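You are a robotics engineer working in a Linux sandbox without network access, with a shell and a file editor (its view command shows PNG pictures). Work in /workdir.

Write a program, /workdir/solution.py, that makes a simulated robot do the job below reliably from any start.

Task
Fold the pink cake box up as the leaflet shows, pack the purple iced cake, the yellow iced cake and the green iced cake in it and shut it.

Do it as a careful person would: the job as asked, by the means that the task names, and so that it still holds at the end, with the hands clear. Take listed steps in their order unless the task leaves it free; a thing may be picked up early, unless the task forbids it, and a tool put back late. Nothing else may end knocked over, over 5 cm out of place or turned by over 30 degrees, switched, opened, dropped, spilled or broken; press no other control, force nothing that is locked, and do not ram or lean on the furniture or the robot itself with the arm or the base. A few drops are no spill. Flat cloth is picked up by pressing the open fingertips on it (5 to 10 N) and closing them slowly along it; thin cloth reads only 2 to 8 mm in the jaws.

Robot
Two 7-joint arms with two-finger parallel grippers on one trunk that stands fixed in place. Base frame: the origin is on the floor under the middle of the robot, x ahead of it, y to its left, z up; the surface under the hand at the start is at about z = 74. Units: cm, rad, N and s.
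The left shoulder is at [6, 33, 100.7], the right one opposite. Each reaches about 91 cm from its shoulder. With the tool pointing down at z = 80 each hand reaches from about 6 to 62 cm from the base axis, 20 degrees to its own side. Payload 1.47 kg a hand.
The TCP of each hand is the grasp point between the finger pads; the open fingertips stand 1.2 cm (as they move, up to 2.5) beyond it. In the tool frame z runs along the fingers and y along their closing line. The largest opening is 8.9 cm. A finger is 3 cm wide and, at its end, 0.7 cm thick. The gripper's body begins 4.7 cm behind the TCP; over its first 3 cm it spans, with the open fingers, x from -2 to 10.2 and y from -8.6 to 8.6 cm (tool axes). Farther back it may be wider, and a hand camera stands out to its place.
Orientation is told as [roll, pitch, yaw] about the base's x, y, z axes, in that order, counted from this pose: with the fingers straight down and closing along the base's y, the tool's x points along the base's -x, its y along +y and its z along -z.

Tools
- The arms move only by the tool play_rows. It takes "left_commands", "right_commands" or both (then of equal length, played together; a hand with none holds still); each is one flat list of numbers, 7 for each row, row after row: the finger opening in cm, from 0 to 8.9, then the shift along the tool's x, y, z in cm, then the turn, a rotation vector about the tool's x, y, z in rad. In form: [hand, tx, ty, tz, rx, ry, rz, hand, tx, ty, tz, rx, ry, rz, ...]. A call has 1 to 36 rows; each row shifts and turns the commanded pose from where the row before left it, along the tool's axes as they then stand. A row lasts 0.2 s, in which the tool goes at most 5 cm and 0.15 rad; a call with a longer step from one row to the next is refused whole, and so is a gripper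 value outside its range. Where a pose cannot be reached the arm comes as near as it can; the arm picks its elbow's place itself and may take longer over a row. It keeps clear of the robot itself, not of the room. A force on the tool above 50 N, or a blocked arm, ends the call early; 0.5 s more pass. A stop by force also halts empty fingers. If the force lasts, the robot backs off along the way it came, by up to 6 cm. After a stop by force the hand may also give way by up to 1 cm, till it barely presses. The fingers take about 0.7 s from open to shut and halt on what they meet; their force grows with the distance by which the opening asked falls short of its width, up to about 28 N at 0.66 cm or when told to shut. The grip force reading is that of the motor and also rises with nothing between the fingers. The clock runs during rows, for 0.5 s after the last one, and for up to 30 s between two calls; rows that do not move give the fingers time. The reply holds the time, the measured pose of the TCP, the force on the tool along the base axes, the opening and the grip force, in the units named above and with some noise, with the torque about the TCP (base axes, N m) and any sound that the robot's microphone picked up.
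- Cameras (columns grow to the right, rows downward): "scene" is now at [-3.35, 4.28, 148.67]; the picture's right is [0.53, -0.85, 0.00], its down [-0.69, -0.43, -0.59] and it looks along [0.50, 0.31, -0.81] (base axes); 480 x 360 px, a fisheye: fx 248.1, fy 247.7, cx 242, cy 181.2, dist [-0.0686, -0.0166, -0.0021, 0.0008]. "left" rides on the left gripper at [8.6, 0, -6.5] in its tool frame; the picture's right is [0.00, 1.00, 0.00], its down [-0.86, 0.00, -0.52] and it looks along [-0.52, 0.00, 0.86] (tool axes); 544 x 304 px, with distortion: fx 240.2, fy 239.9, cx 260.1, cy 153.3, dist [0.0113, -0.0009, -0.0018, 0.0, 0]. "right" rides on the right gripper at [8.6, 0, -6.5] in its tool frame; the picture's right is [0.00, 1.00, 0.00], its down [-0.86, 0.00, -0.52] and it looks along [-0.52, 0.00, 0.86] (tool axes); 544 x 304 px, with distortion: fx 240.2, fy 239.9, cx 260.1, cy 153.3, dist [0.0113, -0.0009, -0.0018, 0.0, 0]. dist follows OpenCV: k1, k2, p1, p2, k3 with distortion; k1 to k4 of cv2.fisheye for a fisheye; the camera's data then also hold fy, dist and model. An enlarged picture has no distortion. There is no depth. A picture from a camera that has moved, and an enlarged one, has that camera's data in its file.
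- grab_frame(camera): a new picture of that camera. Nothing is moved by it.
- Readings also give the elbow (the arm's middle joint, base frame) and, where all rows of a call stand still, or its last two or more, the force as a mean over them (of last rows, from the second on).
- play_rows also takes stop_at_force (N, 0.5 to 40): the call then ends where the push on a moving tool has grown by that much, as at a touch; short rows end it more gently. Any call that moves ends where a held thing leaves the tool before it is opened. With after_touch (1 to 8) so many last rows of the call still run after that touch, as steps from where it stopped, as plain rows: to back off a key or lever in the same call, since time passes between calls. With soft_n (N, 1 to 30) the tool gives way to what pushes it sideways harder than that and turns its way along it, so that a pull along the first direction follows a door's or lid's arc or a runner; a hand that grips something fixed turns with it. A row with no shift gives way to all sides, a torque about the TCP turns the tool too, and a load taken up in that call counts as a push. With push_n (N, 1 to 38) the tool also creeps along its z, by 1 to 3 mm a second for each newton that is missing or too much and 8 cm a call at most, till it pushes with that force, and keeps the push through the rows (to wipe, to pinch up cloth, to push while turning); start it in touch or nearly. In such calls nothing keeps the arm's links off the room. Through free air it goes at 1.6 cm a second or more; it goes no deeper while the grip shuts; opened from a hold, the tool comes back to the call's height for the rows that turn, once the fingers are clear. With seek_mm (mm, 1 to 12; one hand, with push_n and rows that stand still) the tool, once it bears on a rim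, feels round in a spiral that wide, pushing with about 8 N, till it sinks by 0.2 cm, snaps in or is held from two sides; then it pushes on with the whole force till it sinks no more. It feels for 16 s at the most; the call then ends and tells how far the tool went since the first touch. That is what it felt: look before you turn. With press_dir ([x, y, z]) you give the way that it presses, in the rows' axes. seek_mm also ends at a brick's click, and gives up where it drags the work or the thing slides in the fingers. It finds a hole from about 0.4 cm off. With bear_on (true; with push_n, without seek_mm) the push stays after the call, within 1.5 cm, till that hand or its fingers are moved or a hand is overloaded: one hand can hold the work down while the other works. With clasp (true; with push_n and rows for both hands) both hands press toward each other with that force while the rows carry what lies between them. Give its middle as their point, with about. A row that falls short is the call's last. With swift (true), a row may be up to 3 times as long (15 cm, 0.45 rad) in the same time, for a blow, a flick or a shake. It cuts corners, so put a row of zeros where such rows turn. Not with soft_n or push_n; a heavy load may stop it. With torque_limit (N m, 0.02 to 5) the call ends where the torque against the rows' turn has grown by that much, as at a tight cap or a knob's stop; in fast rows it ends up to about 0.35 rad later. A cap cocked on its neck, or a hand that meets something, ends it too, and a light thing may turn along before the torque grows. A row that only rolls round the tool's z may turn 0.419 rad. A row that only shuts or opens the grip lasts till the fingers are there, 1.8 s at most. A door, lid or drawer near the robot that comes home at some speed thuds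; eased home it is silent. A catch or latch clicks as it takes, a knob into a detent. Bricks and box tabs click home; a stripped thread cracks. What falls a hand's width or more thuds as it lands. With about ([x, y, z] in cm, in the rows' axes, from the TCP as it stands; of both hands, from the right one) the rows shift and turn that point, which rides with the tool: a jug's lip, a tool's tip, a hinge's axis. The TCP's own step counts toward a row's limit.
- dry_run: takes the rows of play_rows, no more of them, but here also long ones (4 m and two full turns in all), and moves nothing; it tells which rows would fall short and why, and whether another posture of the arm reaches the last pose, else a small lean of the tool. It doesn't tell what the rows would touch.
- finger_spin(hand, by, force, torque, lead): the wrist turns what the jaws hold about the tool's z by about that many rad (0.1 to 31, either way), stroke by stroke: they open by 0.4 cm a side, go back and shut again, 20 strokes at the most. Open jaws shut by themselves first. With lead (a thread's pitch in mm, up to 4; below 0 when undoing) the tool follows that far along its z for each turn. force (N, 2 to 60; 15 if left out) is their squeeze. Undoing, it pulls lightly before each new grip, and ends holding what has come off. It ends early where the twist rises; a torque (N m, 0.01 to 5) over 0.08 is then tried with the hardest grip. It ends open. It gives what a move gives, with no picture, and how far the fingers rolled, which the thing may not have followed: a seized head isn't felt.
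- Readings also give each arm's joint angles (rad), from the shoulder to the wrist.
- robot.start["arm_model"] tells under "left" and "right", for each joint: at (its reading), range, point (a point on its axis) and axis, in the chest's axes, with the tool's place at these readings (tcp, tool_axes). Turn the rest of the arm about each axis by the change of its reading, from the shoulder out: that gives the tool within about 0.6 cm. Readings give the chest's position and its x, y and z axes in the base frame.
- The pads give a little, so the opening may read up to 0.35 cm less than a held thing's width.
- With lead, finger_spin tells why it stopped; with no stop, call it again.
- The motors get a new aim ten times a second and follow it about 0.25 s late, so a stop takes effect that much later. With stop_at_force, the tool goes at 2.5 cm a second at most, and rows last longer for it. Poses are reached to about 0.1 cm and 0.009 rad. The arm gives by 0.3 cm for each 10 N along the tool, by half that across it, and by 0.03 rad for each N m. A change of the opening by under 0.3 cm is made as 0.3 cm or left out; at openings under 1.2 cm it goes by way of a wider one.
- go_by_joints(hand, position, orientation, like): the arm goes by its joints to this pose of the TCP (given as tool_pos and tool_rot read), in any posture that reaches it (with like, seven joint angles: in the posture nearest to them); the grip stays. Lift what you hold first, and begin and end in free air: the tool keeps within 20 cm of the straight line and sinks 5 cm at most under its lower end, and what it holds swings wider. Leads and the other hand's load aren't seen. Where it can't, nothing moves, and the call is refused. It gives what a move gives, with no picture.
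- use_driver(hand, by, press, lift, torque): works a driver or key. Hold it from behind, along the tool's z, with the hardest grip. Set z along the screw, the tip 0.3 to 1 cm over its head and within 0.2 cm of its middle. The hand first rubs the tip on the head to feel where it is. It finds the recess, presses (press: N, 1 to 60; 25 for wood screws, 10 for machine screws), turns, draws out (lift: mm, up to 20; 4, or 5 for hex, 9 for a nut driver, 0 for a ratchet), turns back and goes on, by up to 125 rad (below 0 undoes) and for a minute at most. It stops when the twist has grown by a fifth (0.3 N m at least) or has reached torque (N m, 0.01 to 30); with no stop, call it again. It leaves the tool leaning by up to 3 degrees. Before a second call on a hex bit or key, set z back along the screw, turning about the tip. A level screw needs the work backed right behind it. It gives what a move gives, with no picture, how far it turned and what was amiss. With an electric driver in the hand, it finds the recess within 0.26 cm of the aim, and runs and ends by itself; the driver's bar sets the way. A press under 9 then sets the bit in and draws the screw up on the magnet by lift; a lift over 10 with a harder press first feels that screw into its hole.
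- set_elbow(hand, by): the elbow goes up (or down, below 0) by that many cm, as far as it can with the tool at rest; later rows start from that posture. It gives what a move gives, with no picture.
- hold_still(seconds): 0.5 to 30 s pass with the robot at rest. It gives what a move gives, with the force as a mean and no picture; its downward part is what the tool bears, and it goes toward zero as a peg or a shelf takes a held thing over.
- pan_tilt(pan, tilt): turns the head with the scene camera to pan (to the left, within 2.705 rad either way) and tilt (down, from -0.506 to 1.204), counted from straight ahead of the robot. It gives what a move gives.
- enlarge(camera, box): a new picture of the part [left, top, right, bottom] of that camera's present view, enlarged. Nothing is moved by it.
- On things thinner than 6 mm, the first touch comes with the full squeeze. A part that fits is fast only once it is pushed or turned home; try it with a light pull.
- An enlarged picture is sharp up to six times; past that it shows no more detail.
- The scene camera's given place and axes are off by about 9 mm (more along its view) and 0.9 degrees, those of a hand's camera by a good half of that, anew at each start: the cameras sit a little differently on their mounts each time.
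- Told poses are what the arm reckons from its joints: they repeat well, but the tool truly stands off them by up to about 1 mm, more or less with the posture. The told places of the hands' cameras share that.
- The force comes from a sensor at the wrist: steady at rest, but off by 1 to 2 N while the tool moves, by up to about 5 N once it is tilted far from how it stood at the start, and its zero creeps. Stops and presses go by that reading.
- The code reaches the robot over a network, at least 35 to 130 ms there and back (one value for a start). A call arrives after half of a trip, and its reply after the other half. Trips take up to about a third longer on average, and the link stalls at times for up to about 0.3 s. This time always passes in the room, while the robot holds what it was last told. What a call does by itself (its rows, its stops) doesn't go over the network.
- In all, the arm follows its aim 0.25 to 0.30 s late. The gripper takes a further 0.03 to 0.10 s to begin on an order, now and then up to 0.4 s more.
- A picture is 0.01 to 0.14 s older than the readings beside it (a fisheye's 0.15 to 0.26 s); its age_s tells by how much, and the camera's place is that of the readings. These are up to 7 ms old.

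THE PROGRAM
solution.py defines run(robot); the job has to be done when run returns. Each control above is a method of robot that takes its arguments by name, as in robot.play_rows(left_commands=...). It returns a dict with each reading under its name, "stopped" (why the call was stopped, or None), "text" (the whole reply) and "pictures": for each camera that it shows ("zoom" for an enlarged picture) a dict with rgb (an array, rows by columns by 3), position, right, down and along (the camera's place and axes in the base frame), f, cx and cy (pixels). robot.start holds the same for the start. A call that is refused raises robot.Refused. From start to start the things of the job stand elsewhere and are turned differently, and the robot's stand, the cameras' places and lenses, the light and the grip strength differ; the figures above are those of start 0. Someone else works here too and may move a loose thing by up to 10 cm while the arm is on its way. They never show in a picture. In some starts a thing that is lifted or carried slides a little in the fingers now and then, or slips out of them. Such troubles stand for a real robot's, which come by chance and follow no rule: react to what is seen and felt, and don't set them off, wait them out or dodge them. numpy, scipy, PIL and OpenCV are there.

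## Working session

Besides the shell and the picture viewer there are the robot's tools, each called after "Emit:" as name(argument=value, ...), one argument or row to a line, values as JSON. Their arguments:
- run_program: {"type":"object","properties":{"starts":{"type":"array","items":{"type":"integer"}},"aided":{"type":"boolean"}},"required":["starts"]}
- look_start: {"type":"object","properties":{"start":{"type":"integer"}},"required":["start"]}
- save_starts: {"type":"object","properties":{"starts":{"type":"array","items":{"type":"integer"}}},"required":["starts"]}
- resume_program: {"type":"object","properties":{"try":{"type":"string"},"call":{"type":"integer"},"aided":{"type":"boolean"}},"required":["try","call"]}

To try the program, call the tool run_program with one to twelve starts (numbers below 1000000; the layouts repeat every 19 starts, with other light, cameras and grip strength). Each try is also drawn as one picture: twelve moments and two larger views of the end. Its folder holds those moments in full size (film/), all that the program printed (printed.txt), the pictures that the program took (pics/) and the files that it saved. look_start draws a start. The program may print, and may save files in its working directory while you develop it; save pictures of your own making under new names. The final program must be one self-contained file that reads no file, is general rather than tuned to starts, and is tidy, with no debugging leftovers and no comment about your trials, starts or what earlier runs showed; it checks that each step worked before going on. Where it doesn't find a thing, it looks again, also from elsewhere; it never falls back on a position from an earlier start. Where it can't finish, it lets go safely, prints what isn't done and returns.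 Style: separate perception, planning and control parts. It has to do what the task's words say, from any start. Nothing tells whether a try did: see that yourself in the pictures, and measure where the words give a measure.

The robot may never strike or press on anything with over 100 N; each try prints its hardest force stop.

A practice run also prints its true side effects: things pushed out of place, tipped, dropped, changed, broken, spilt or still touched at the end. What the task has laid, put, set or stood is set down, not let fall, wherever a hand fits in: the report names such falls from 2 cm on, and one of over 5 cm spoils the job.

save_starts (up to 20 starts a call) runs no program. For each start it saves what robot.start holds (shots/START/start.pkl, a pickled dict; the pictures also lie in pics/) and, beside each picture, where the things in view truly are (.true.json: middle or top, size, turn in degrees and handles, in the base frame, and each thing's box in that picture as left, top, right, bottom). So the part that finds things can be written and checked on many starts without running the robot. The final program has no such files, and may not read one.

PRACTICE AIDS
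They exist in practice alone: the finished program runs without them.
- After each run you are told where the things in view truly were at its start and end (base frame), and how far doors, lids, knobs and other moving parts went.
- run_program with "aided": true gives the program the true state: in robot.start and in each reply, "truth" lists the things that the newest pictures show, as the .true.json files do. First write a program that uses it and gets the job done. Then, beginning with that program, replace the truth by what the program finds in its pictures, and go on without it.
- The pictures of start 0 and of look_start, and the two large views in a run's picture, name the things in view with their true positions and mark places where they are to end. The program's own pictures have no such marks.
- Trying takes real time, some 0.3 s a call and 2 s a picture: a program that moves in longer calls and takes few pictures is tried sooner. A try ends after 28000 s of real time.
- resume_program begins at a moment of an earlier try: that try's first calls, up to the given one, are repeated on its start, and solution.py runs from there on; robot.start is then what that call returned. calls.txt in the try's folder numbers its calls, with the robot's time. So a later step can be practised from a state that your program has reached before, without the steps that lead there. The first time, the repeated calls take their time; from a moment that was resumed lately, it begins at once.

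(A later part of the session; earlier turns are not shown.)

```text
truly, at the start (base frame, cm): pink cake box middle [44.8, 14.5, 74.1], turned -73.0 degrees; purple iced cake middle [43.5, 38.5, 75.2], turned -122.0 degrees; pink cake box inside top [45.0, 14.5, 74.3], turned -73.0 degrees; yellow iced cake middle [35.3, 37.5, 75.2], turned -172.0 degrees; green iced cake middle [54.4, -7.2, 75.2], turned -18.0 degrees; pink cake box right side middle [48.0, 4.1, 74.1], turned to 0.0 degrees (shut 90.0, open 0.0); pink cake box right back ear middle [56.4, 6.8, 74.1], turned to 0.0 degrees (shut 90.0, open 0.0); pink cake box right front ear middle [39.4, 1.5, 74.1], turned to -0.0 degrees (shut 90.0, open 0.0); pink cake box left front ear middle [33.0, 22.1, 74.1], turned to -0.0 degrees (shut 90.0, open 0.0); pink cake box right lid wing middle [64.3, 10.2, 74.1], turned to 0.0 degrees (shut 90.0, open 0.0); pink cake box back wall middle [53.3, 17.1, 74.1], turned to -0.0 degrees (shut 90.0, open 0.0); pink cake box left side middle [41.7, 24.8, 74.1], turned to 0.0 degrees (shut 90.0, open 0.0); pink cake box front wall middle [36.4, 11.9, 74.1], turned to -0.0 degrees (shut 90.0, open 0.0); pink cake box lid middle [61.2, 19.5, 74.1], turned to -0.0 degrees (shut 90.0, open 0.0); pink cake box wall top middle [34.0, 11.2, 74.1], turned to -0.0 degrees (shut 90.0, open 0.0); pink cake box left back ear middle [50.0, 27.4, 74.1], turned to 0.0 degrees (shut 90.0, open 0.0)
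truly, at the end (base frame, cm): pink cake box middle [46.5, 2.8, 74.1], turned -4.0 degrees; purple iced cake middle [41.7, 3.6, 75.5], turned -96.0 degrees; pink cake box inside top [46.5, 3.0, 74.3], turned -4.0 degrees; yellow iced cake middle [46.7, 3.4, 75.5], turned -94.0 degrees; napkin middle [53.0, -34.4, 75.9], its own corners [[51.6, -37.1, 74.0], [42.5, -32.7, 74.1], [51.8, -25.9, 74.6], [65.9, -41.5, 74.1]], 24% lying open; pink cake box wall top middle [46.0, -3.6, 78.5], turned to 81.1 degrees (shut 90.0, open 0.0); pink cake box front wall middle [46.0, -3.9, 76.3], turned to 89.4 degrees (shut 90.0, open 0.0); pink cake box inner wall middle [46.0, -3.2, 76.4], turned to 97.8 degrees (shut 90.0, open 0.0); pink cake box lid flap middle [46.1, -2.7, 76.8], turned to 86.7 degrees (shut 90.0, open 0.0); pink cake box left front ear middle [40.1, -3.1, 76.3], turned to 89.6 degrees (shut 90.0, open 0.0); pink cake box right front ear middle [51.9, -4.0, 76.3], turned to 89.6 degrees (shut 90.0, open 0.0); pink cake box back wall middle [47.0, 9.5, 76.3], turned to 87.0 degrees (shut 90.0, open 0.0); pink cake box left back ear middle [40.8, 9.6, 76.3], turned to 89.4 degrees (shut 90.0, open 0.0); pink cake box right back ear middle [53.1, 8.7, 76.3], turned to 89.4 degrees (shut 90.0, open 0.0); pink cake box lid middle [46.5, 3.5, 78.5], turned to 92.7 degrees (shut 90.0, open 0.0); pink cake box left lid wing middle [38.4, 3.8, 76.9], turned to 93.3 degrees (shut 90.0, open 0.0)
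truly, parts that move: pink cake box right side turns from 90 (shut) to 0 (open) degrees: 0 at the start, -0.1 to 158 on the way, 90.9 at the end; pink cake box right back ear turns from 90 (shut) to 0 (open) degrees: 0 at the start, -70.1 to 144.8 on the way, 89.4 at the end; pink cake box right front ear turns from 90 (shut) to 0 (open) degrees: -0 at the start, -70.1 to 147.5 on the way, 89.6 at the end; pink cake box left front ear turns from 90 (shut) to 0 (open) degrees: -0 at the start, -69.9 to 149.5 on the way, 89.6 at the end; pink cake box right lid wing turns from 90 (shut) to 0 (open) degrees: 0 at the start, 0 to 157.7 on the way, 93.7 at the end; pink cake box back wall turns from 90 (shut) to 0 (open) degrees: -0 at the start, -0.2 to 90.6 on the way, 87 at the end; pink cake box left side turns from 90 (shut) to 0 (open) degrees: 0 at the start, 0 to 157.9 on the way, 90.7 at the end; pink cake box front wall turns from 90 (shut) to 0 (open) degrees: -0 at the start, -0 to 90.6 on the way, 89.4 at the end
The box is folded, packed and shut.

start 1006: the program ran to its end; ended at 1107 s after 661 calls; force stops 0; side effects: none; picture: runs/076_start1006/film.png
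truly, at the start (base frame, cm): pink cake box middle [47.5, 12.4, 74.1], turned -70.0 degrees; purple iced cake middle [45.3, 31.1, 75.2], turned -51.0 degrees; pink cake box inside top [47.7, 12.4, 74.3], turned -70.0 degrees; yellow iced cake middle [38.7, 41.1, 75.2], turned -82.0 degrees; green iced cake middle [50.7, -7.1, 75.2], turned -174.0 degrees; pink cake box right front ear middle [42.8, -0.9, 74.1], turned to -0.0 degrees (shut 90.0, open 0.0); pink cake box right side middle [51.3, 2.2, 74.1], turned to 0.0 degrees (shut 90.0, open 0.0); pink cake box front wall middle [39.2, 9.3, 74.1], turned to -0.0 degrees (shut 90.0, open 0.0); pink cake box wall top middle [36.9, 8.5, 74.1], turned to -0.0 degrees (shut 90.0, open 0.0); pink cake box inner wall middle [34.6, 7.6, 74.1], turned to 0.0 degrees (shut 90.0, open 0.0); pink cake box right back ear middle [59.5, 5.2, 74.1], turned to 0.0 degrees (shut 90.0, open 0.0); pink cake box back wall middle [55.8, 15.4, 74.1], turned to -0.0 degrees (shut 90.0, open 0.0); pink cake box left front ear middle [35.3, 19.4, 74.1], turned to -0.0 degrees (shut 90.0, open 0.0); pink cake box left side middle [43.8, 22.5, 74.1], turned to 0.0 degrees (shut 90.0, open 0.0); pink cake box right lid wing middle [67.2, 9.1, 74.1], turned to 0.0 degrees (shut 90.0, open 0.0); pink cake box lid middle [63.6, 18.3, 74.1], turned to -0.0 degrees (shut 90.0, open 0.0)
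truly, at the end (base frame, cm): pink cake box middle [47.9, 3.1, 74.1], turned -4.0 degrees; purple iced cake middle [43.1, 4.0, 75.5], turned -94.0 degrees; pink cake box inside top [47.9, 3.2, 74.3], turned -4.0 degrees; yellow iced cake middle [48.0, 3.6, 75.5], turned -91.0 degrees; napkin middle [53.0, -34.4, 75.9], its own corners [[51.6, -37.1, 74.0], [42.5, -32.7, 74.1], [51.8, -25.9, 74.6], [65.9, -41.5, 74.1]], 24% lying open; pink cake box wall top middle [47.5, -3.3, 78.5], turned to 81.6 degrees (shut 90.0, open 0.0); pink cake box front wall middle [47.5, -3.6, 76.3], turned to 89.4 degrees (shut 90.0, open 0.0); pink cake box inner wall middle [47.5, -2.9, 76.4], turned to 97.3 degrees (shut 90.0, open 0.0); pink cake box lid flap middle [47.5, -2.4, 76.8], turned to 86.6 degrees (shut 90.0, open 0.0); pink cake box right front ear middle [53.4, -3.6, 76.3], turned to 89.6 degrees (shut 90.0, open 0.0); pink cake box back wall middle [48.3, 9.8, 76.3], turned to 87.0 degrees (shut 90.0, open 0.0); pink cake box left back ear middle [42.1, 9.8, 76.3], turned to 89.4 degrees (shut 90.0, open 0.0); pink cake box right back ear middle [54.5, 9.0, 76.3], turned to 89.4 degrees (shut 90.0, open 0.0); pink cake box lid middle [47.9, 3.8, 78.5], turned to 92.8 degrees (shut 90.0, open 0.0); pink cake box left lid wing middle [39.8, 4.0, 76.9], turned to 91.6 degrees (shut 90.0, open 0.0); pink cake box left side middle [39.3, 3.6, 76.3], turned to 90.6 degrees (shut 90.0, open 0.0)
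truly, parts that move: pink cake box right front ear turns from 90 (shut) to 0 (open) degrees: -0 at the start, -68.8 to 148.4 on the way, 89.6 at the end; pink cake box right side turns from 90 (shut) to 0 (open) degrees: 0 at the start, 0 to 157.7 on the way, 90.9 at the end; pink cake box front wall turns from 90 (shut) to 0 (open) degrees: -0 at the start, -0 to 90.6 on the way, 89.4 at the end; pink cake box wall top turns from 90 (shut) to 0 (open) degrees: -0 at the start, -0.1 to 99.1 on the way, 81.6 at the end; pink cake box inner wall turns from 90 (shut) to 0 (open) degrees: 0 at the start, 0 to 108.9 on the way, 97.3 at the end; pink cake box right back ear turns from 90 (shut) to 0 (open) degrees: 0 at the start, -68.8 to 144.7 on the way, 89.4 at the end; pink cake box back wall turns from 90 (shut) to 0 (open) degrees: -0 at the start, -0.2 to 90.6 on the way, 87 at the end; pink cake box left front ear turns from 90 (shut) to 0 (open) degrees: -0 at the start, -70.9 to 147.1 on the way, 89.6 at the end
Could not fold the far front ear: go_by_joints was refused: it found no way there; nothing moved
The box is folded, packed and shut.

start 1007: the program ran to its end; ended at 1078 s after 643 calls; force stops 0; side effects: none; picture: runs/076_start1007/film.png
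truly, at the start (base frame, cm): pink cake box middle [50.2, 24.1, 74.1], turned -59.0 degrees; purple iced cake middle [42.4, 46.2, 75.2], turned 139.0 degrees; pink cake box inside top [50.4, 24.2, 74.3], turned -59.0 degrees; yellow iced cake middle [53.6, 49.2, 75.2], turned 144.0 degrees; green iced cake middle [64.0, 7.0, 75.2], turned 148.0 degrees; pink cake box right front ear middle [47.9, 10.3, 74.1], turned to -0.0 degrees (shut 90.0, open 0.0); pink cake box right side middle [55.7, 14.8, 74.1], turned to 0.0 degrees (shut 90.0, open 0.0); pink cake box inner wall middle [38.4, 17.1, 74.1], turned to 0.0 degrees (shut 90.0, open 0.0); pink cake box wall top middle [40.5, 18.4, 74.1], turned to -0.0 degrees (shut 90.0, open 0.0); pink cake box front wall middle [42.6, 19.7, 74.1], turned to -0.0 degrees (shut 90.0, open 0.0); pink cake box right back ear middle [63.2, 19.3, 74.1], turned to 0.0 degrees (shut 90.0, open 0.0); pink cake box left front ear middle [36.9, 28.8, 74.1], turned to -0.0 degrees (shut 90.0, open 0.0); pink cake box back wall middle [57.8, 28.6, 74.1], turned to -0.0 degrees (shut 90.0, open 0.0); pink cake box left side middle [44.7, 33.5, 74.1], turned to 0.0 degrees (shut 90.0, open 0.0); pink cake box left back ear middle [52.3, 37.9, 74.1], turned to 0.0 degrees (shut 90.0, open 0.0); pink cake box right lid wing middle [70.2, 24.6, 74.1], turned to 0.0 degrees (shut 90.0, open 0.0)
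truly, at the end (base frame, cm): pink cake box middle [50.2, 12.8, 74.1], turned -3.0 degrees; purple iced cake middle [45.3, 13.5, 75.5], turned 87.0 degrees; pink cake box inside top [50.2, 12.9, 74.3], turned -3.0 degrees; yellow iced cake middle [50.4, 13.1, 75.5], turned -93.0 degrees; pink cake box wall top middle [49.9, 6.4, 78.5], turned to 81.6 degrees (shut 90.0, open 0.0); napkin middle [63.1, -24.4, 75.9], its own corners [[61.6, -27.1, 74.0], [52.6, -22.7, 74.1], [61.8, -15.9, 74.6], [75.9, -31.4, 74.1]], 24% lying open; pink cake box front wall middle [49.8, 6.1, 76.3], turned to 89.4 degrees (shut 90.0, open 0.0); pink cake box left front ear middle [44.0, 6.7, 76.2], turned to 89.6 degrees (shut 90.0, open 0.0); pink cake box inner wall middle [49.9, 6.8, 76.4], turned to 97.3 degrees (shut 90.0, open 0.0); pink cake box lid flap middle [49.9, 7.3, 76.6], turned to 85.9 degrees (shut 90.0, open 0.0); pink cake box right front ear middle [55.8, 6.1, 76.2], turned to 89.6 degrees (shut 90.0, open 0.0); pink cake box left back ear middle [44.4, 19.4, 76.2], turned to 89.4 degrees (shut 90.0, open 0.0); pink cake box back wall middle [50.5, 19.5, 76.3], turned to 87.1 degrees (shut 90.0, open 0.0); pink cake box right back ear middle [56.7, 18.8, 76.2], turned to 89.4 degrees (shut 90.0, open 0.0); pink cake box lid middle [50.2, 13.5, 78.4], turned to 93.6 degrees (shut 90.0, open 0.0); pink cake box left side middle [41.6, 13.2, 76.3], turned to 91.3 degrees (shut 90.0, open 0.0)
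truly, parts that move: pink cake box right front ear turns from 90 (shut) to 0 (open) degrees: -0 at the start, -71.3 to 146.6 on the way, 89.6 at the end; pink cake box right side turns from 90 (shut) to 0 (open) degrees: 0 at the start, -0.1 to 158.4 on the way, 91.1 at the end; pink cake box inner wall turns from 90 (shut) to 0 (open) degrees: 0 at the start, 0 to 109.1 on the way, 97.3 at the end; pink cake box wall top turns from 90 (shut) to 0 (open) degrees: -0 at the start, -0.1 to 98.3 on the way, 81.6 at the end; pink cake box front wall turns from 90 (shut) to 0 (open) degrees: -0 at the start, -0 to 90.7 on the way, 89.4 at the end; pink cake box right back ear turns from 90 (shut) to 0 (open) degrees: 0 at the start, -71.3 to 145.1 on the way, 89.4 at the end; pink cake box left front ear turns from 90 (shut) to 0 (open) degrees: -0 at the start, -70.9 to 147.9 on the way, 89.6 at the end; pink cake box back wall turns from 90 (shut) to 0 (open) degrees: -0 at the start, -0.3 to 90.6 on the way, 87.1 at the end
Could not fold the flap: the edge slipped off the pad
The box is folded, packed and shut.

start 1008: the program ran to its end; ended at 1161 s after 672 calls; force stops 0; side effects: none; picture: runs/076_start1008/film.png
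truly, at the start (base frame, cm): pink cake box middle [60.1, 19.2, 74.1], turned 96.0 degrees; purple iced cake middle [52.6, 49.0, 75.2], turned -54.0 degrees; pink cake box inside top [60.0, 19.2, 74.3], turned 96.0 degrees; yellow iced cake middle [58.7, 38.4, 75.2], turned -39.0 degrees; green iced cake middle [46.0, -1.4, 75.2], turned -129.0 degrees; pink cake box left lid wing middle [43.8, 7.7, 74.1], turned to 0.0 degrees (shut 90.0, open 0.0); pink cake box left back ear middle [52.5, 7.6, 74.1], turned to 0.0 degrees (shut 90.0, open 0.0); pink cake box lid middle [43.1, 17.5, 74.1], turned to -0.0 degrees (shut 90.0, open 0.0); pink cake box back wall middle [51.3, 18.3, 74.1], turned to -0.0 degrees (shut 90.0, open 0.0); pink cake box left side middle [61.2, 8.4, 74.1], turned to 0.0 degrees (shut 90.0, open 0.0); pink cake box lid flap middle [35.3, 16.7, 74.1], turned to 0.0 degrees (shut 90.0, open 0.0); pink cake box right lid wing middle [41.9, 27.2, 74.1], turned to 0.0 degrees (shut 90.0, open 0.0); pink cake box right back ear middle [50.4, 29.1, 74.1], turned to 0.0 degrees (shut 90.0, open 0.0); pink cake box left front ear middle [70.2, 9.3, 74.1], turned to -0.0 degrees (shut 90.0, open 0.0); pink cake box right side middle [59.1, 29.9, 74.1], turned to 0.0 degrees (shut 90.0, open 0.0); pink cake box front wall middle [68.9, 20.0, 74.1], turned to -0.0 degrees (shut 90.0, open 0.0)
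truly, at the end (base frame, cm): pink cake box middle [51.0, 12.2, 74.1], turned 3.0 degrees; purple iced cake middle [45.9, 12.5, 75.5], turned -87.0 degrees; pink cake box inside top [51.0, 12.4, 74.3], turned 3.0 degrees; yellow iced cake middle [50.8, 12.8, 75.5], turned -85.0 degrees; green iced cake middle [55.8, 13.0, 75.5], turned -89.0 degrees; napkin middle [63.0, -24.4, 75.9], its own corners [[61.6, -27.1, 74.0], [52.5, -22.7, 74.1], [61.8, -15.9, 74.6], [75.9, -31.5, 74.1]], 24% lying open; pink cake box wall top middle [51.3, 5.9, 78.5], turned to 81.5 degrees (shut 90.0, open 0.0); pink cake box left front ear middle [45.5, 5.6, 76.2], turned to 89.6 degrees (shut 90.0, open 0.0); pink cake box front wall middle [51.4, 5.5, 76.3], turned to 89.4 degrees (shut 90.0, open 0.0); pink cake box lid flap middle [51.3, 6.7, 77.1], turned to 87.6 degrees (shut 90.0, open 0.0); pink cake box inner wall middle [51.3, 6.2, 76.4], turned to 97.5 degrees (shut 90.0, open 0.0); pink cake box right front ear middle [57.2, 6.2, 76.3], turned to 89.6 degrees (shut 90.0, open 0.0); pink cake box back wall middle [50.7, 19.0, 76.3], turned to 86.9 degrees (shut 90.0, open 0.0); pink cake box left back ear middle [44.6, 18.2, 76.2], turned to 89.4 degrees (shut 90.0, open 0.0); pink cake box right back ear middle [56.9, 18.8, 76.3], turned to 89.4 degrees (shut 90.0, open 0.0); pink cake box left lid wing middle [42.9, 12.2, 77.0], turned to 91.9 degrees (shut 90.0, open 0.0)
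truly, parts that move: pink cake box left lid wing turns from 90 (shut) to 0 (open) degrees: 0 at the start, 0 to 154.9 on the way, 91.9 at the end; pink cake box left back ear turns from 90 (shut) to 0 (open) degrees: 0 at the start, -72.5 to 146.8 on the way, 89.4 at the end; pink cake box lid turns from 90 (shut) to 0 (open) degrees: -0 at the start, -0.3 to 91.5 on the way, 91.5 at the end; pink cake box back wall turns from 90 (shut) to 0 (open) degrees: -0 at the start, -0.2 to 90.6 on the way, 86.9 at the end; pink cake box left side turns from 90 (shut) to 0 (open) degrees: 0 at the start, -0.1 to 158.7 on the way, 91.5 at the end; pink cake box lid flap turns from 90 (shut) to 0 (open) degrees: 0 at the start, 0 to 122.8 on the way, 87.6 at the end; pink cake box right lid wing turns from 90 (shut) to 0 (open) degrees: 0 at the start, 0 to 157.8 on the way, 93.5 at the end; pink cake box right back ear turns from 90 (shut) to 0 (open) degrees: 0 at the start, -69.9 to 144.6 on the way, 89.4 at the end
The box is folded, packed and shut.

start 1009: the program ran to its end; ended at 1146 s after 659 calls; force stops 0; side effects: none; picture: runs/076_start1009/film.png
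truly, at the start (base frame, cm): pink cake box middle [42.5, 16.7, 74.1], turned -82.0 degrees; purple iced cake middle [38.0, 40.0, 75.2], turned -63.0 degrees; pink cake box inside top [42.6, 16.7, 74.3], turned -82.0 degrees; yellow iced cake middle [56.6, 38.7, 75.2], turned -8.0 degrees; green iced cake middle [40.4, -4.1, 75.2], turned 41.0 degrees; pink cake box right side middle [43.9, 6.0, 74.1], turned to 0.0 degrees (shut 90.0, open 0.0); pink cake box left front ear middle [32.1, 26.2, 74.1], turned to -0.0 degrees (shut 90.0, open 0.0); pink cake box right back ear middle [52.6, 7.2, 74.1], turned to 0.0 degrees (shut 90.0, open 0.0); pink cake box right front ear middle [34.9, 4.8, 74.1], turned to -0.0 degrees (shut 90.0, open 0.0); pink cake box inner wall middle [28.8, 14.9, 74.1], turned to -0.0 degrees (shut 90.0, open 0.0); pink cake box wall top middle [31.2, 15.2, 74.1], turned to -0.0 degrees (shut 90.0, open 0.0); pink cake box front wall middle [33.7, 15.6, 74.1], turned to -0.0 degrees (shut 90.0, open 0.0); pink cake box left side middle [41.0, 27.4, 74.1], turned to 0.0 degrees (shut 90.0, open 0.0); pink cake box back wall middle [51.2, 17.9, 74.1], turned to -0.0 degrees (shut 90.0, open 0.0); pink cake box right lid wing middle [61.0, 9.3, 74.1], turned to 0.0 degrees (shut 90.0, open 0.0); pink cake box lid middle [59.4, 19.0, 74.1], turned to -0.0 degrees (shut 90.0, open 0.0)
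truly, at the end (base frame, cm): pink cake box middle [47.4, 2.7, 74.1], turned -2.0 degrees; purple iced cake middle [42.5, 3.5, 75.5], turned -93.0 degrees; pink cake box inside top [47.4, 2.9, 74.3], turned -2.0 degrees; yellow iced cake middle [47.5, 3.3, 75.5], turned 87.0 degrees; green iced cake middle [52.4, 3.2, 75.5], turned 88.0 degrees; napkin middle [58.1, -34.4, 75.9], its own corners [[56.6, -37.1, 74.0], [47.6, -32.7, 74.1], [56.8, -25.9, 74.6], [70.9, -41.4, 74.1]], 24% lying open; pink cake box wall top middle [47.2, -3.6, 78.5], turned to 81.6 degrees (shut 90.0, open 0.0); pink cake box front wall middle [47.2, -3.9, 76.3], turned to 89.4 degrees (shut 90.0, open 0.0); pink cake box inner wall middle [47.2, -3.2, 76.4], turned to 97.4 degrees (shut 90.0, open 0.0); pink cake box lid flap middle [47.2, -2.8, 76.8], turned to 86.8 degrees (shut 90.0, open 0.0); pink cake box right front ear middle [53.1, -3.8, 76.2], turned to 89.6 degrees (shut 90.0, open 0.0); pink cake box back wall middle [47.7, 9.5, 76.3], turned to 87.0 degrees (shut 90.0, open 0.0); pink cake box left back ear middle [41.4, 9.3, 76.3], turned to 89.3 degrees (shut 90.0, open 0.0); pink cake box right back ear middle [53.8, 8.9, 76.2], turned to 89.4 degrees (shut 90.0, open 0.0); pink cake box lid middle [47.4, 3.5, 78.5], turned to 92.6 degrees (shut 90.0, open 0.0); pink cake box left lid wing middle [39.3, 3.5, 76.9], turned to 91.3 degrees (shut 90.0, open 0.0)
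truly, parts that move: pink cake box right side turns from 90 (shut) to 0 (open) degrees: 0 at the start, -0.3 to 157.7 on the way, 91.1 at the end; pink cake box left front ear turns from 90 (shut) to 0 (open) degrees: -0 at the start, -73.8 to 149.1 on the way, 89.6 at the end; pink cake box right back ear turns from 90 (shut) to 0 (open) degrees: 0 at the start, -69 to 145.8 on the way, 89.4 at the end; pink cake box right front ear turns from 90 (shut) to 0 (open) degrees: -0 at the start, -69 to 147.3 on the way, 89.6 at the end; pink cake box inner wall turns from 90 (shut) to 0 (open) degrees: -0 at the start, -0 to 108.6 on the way, 97.4 at the end; pink cake box wall top turns from 90 (shut) to 0 (open) degrees: -0 at the start, -0.1 to 99.2 on the way, 81.6 at the end; pink cake box front wall turns from 90 (shut) to 0 (open) degrees: -0 at the start, -0 to 90.7 on the way, 89.4 at the end; pink cake box left side turns from 90 (shut) to 0 (open) degrees: 0 at the start, 0 to 159.1 on the way, 90.1 at the end
The box is folded, packed and shut.
```

```bash
cd /workdir; ls runs/076_start1004 runs/076_start1004/film; ls runs/076_start1004/pics | tail -22; awk 'NR>=405 && NR<=450' runs/076_start1004/calls.txt | tr '\n' ';'; grep "table\|^STEP 1[01] \|hold" runs/068_start73/dbg.txt
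```

```text
runs/076_start1004:
calls.txt
film
film.png
pics
printed.txt
solution.py

runs/076_start1004/film:
00_0s.png
01_41s.png
02_63s.png
03_107s.png
04_144s.png
05_215s.png
06_282s.png
07_416s.png
08_486s.png
09_607s.png
10_714s.png
11_843s.png
508_right.json
508_right.png
509_zoom.json
509_zoom.png
521_left.json
521_left.png
523_right.json
523_right.png
524_zoom.json
524_zoom.png
537_left.json
537_left.png
539_right.json
539_right.png
540_zoom.json
540_zoom.png
552_left.json
552_left.png
554_right.json
554_right.png
555_zoom.json
555_zoom.png
405 670.5 s go_by_joints;406 671.6 s hold_still;407 671.6 s grab_frame;408 671.7 s enlarge;409 673.5 s play_rows;410 678.3 s play_rows;411 679.9 s play_rows;412 681.3 s play_rows;413 682.6 s play_rows;414 684.2 s play_rows;415 686.2 s play_rows;416 687.4 s play_rows;417 690.2 s play_rows;418 692.2 s play_rows;419 694.0 s play_rows;420 696.1 s play_rows;421 697.3 s play_rows;422 702.0 s play_rows;423 704.3 s go_by_joints;424 706.3 s play_rows;425 707.5 s play_rows;426 709.3 s go_by_joints;427 711.5 s play_rows;428 714.4 s go_by_joints;429 715.4 s hold_still;430 715.5 s grab_frame;431 716.5 s hold_still;432 716.6 s grab_frame;433 716.7 s enlarge;434 717.6 s play_rows;435 723.6 s play_rows;436 725.6 s play_rows;437 727.0 s play_rows;438 728.7 s play_rows;439 730.6 s play_rows;440 732.6 s play_rows;441 733.9 s play_rows;442 734.7 s play_rows;443 735.8 s go_by_joints;444 736.9 s hold_still;445 736.9 s grab_frame;446 738.0 s hold_still;447 738.1 s grab_frame;448 738.1 s enlarge;449 739.1 s play_rows;450 744.5 s play_rows;    table [24.76 73.26  6.15 62.4 ]
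    table [ 24.76  73.26 -11.09  63.66]
    hold [242 349s] [ 4.8  -0.01 29.9 ] [-1.14 -0.    0.  ]
    hold [282 424s] [-3.5  -0.14 30.3 ] [-0.06 -0.83  0.  ]
    hold [345 548s] [-0.54  0.88 31.  ] [-0.67 -0.08  0.  ]
    hold [400 652s] [ 0.43 -0.58 30.3 ] [-0.69 -0.02  0.  ]
STEP 10 [445 742s] fold the near wing real 790 cpu 33
    hold [462 769s] [ 4.06  0.99 29.5 ] [-0.97 -0.62  0.  ]
STEP 11 [483 812s] fold the far wing real 860 cpu 34
    hold [498 836s] [-4.42 -1.8  30.1 ] [ 0.08 -0.75  0.  ]
    hold [535 904s] [-1.22 -4.45 30.7 ] [-0.47 -0.52  0.  ]
```

View /workdir/runs/076_start1004/film.png

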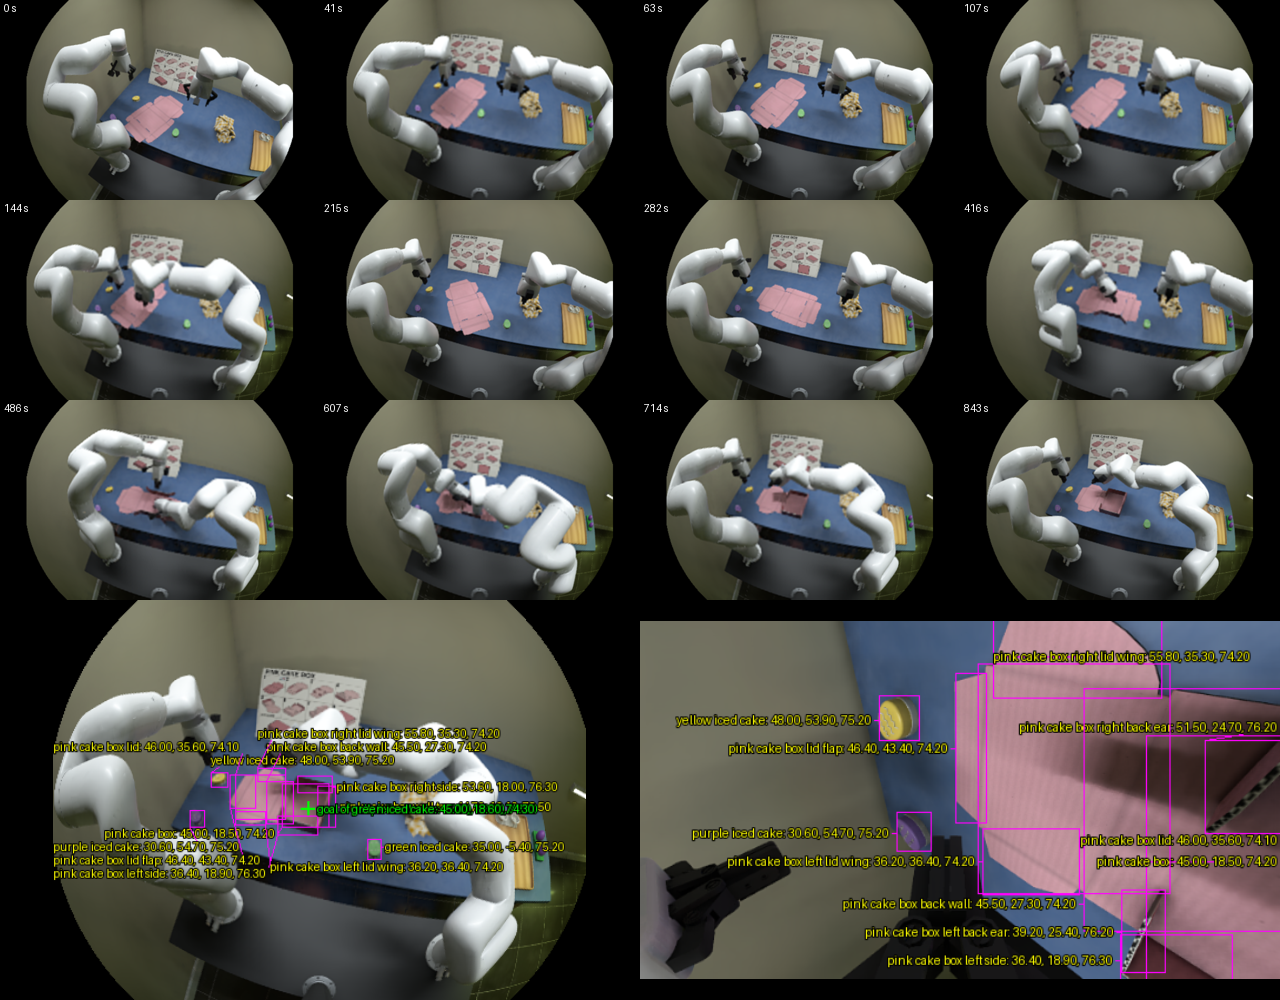

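```bash
cd /workdir; ls; ls runs | tail -20; md5sum solution.py dev/keep/final1.py
```

```text
dev
pics
runs
shots
solution.py
src
start0
068_start63
068_start66
068_start73
069_start55
070_start57
071_start59
072_start73
073_start59
074_start59
075_start73
076_start1000
076_start1001
076_start1002
076_start1003
076_start1004
076_start1005
076_start1006
076_start1007
076_start1008
076_start1009
7b9fa915b42c40ee196c5bab602a6924  solution.py
7b9fa915b42c40ee196c5bab602a6924  dev/keep/final1.py
```

```bash
cd /workdir; cat runs/076_start1004/printed.txt; tail -60 runs/076_start1004/calls.txt | cut -c1-220
```

```text
Could not fold the near wing: stopped in row 4 (right hand): the arm was blocked (hand on something outside); the commanded pose is now the measured one
Could not fold the near wing: stopped in row 5 (right hand): the arm was blocked (hand on something outside); the commanded pose is now the measured one
Could not fold the near wing: stopped in row 4 (right hand): the arm was blocked (hand on something outside); the commanded pose is now the measured one
Could not fold the near wing: stopped in row 5 (right hand): the arm was blocked (hand on something outside); the commanded pose is now the measured one
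Could not fold the near wing: stopped in row 4 (right hand): the arm was blocked (hand on something outside); the commanded pose is now the measured one
Could not fold the near wing: stopped in row 7 (right hand): the arm was blocked (hand on something outside); the commanded pose is now the measured one
Not done: fold the near wing, fold the far wing, fold the flap, raise the back wall, pack the purple cake, pack the yellow cake, pack the green cake, check the packing, shut the lid
456 755.2 s play_rows
457 756.0 s play_rows
458 757.8 s go_by_joints
459 758.9 s hold_still
460 758.9 s grab_frame
461 760.0 s hold_still
462 760.1 s grab_frame
463 760.1 s enlarge
464 761.8 s play_rows
465 767.2 s play_rows
466 769.2 s play_rows
467 770.6 s play_rows
468 772.5 s play_rows
469 774.4 s play_rows
470 776.4 s play_rows
471 777.7 s play_rows
472 778.5 s play_rows
473 779.7 s go_by_joints
474 780.7 s hold_still
475 780.8 s grab_frame
476 781.9 s hold_still
477 781.9 s grab_frame
478 782.0 s enlarge
479 782.9 s play_rows
480 788.3 s play_rows
481 790.2 s play_rows
482 791.7 s play_rows
483 793.5 s play_rows
484 795.6 s play_rows
485 797.6 s play_rows
486 798.9 s play_rows
487 799.7 s play_rows
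488 801.4 s go_by_joints
489 802.5 s hold_still
490 802.5 s grab_frame
491 803.6 s hold_still
492 803.7 s grab_frame
493 803.7 s enlarge
494 805.5 s play_rows
495 810.6 s play_rows
496 812.7 s play_rows
497 814.1 s play_rows
498 816.0 s play_rows
499 817.9 s play_rows
500 819.9 s play_rows
501 821.9 s play_rows
502 822.7 s play_rows
503 824.5 s go_by_joints
504 825.5 s hold_still
505 825.6 s grab_frame
506 826.7 s hold_still
507 826.7 s grab_frame
508 826.8 s enlarge
509 828.5 s play_rows
510 833.9 s play_rows
511 836.0 s play_rows
512 837.4 s play_rows
513 839.9 s play_rows
514 841.9 s play_rows
515 843.1 s play_rows
```

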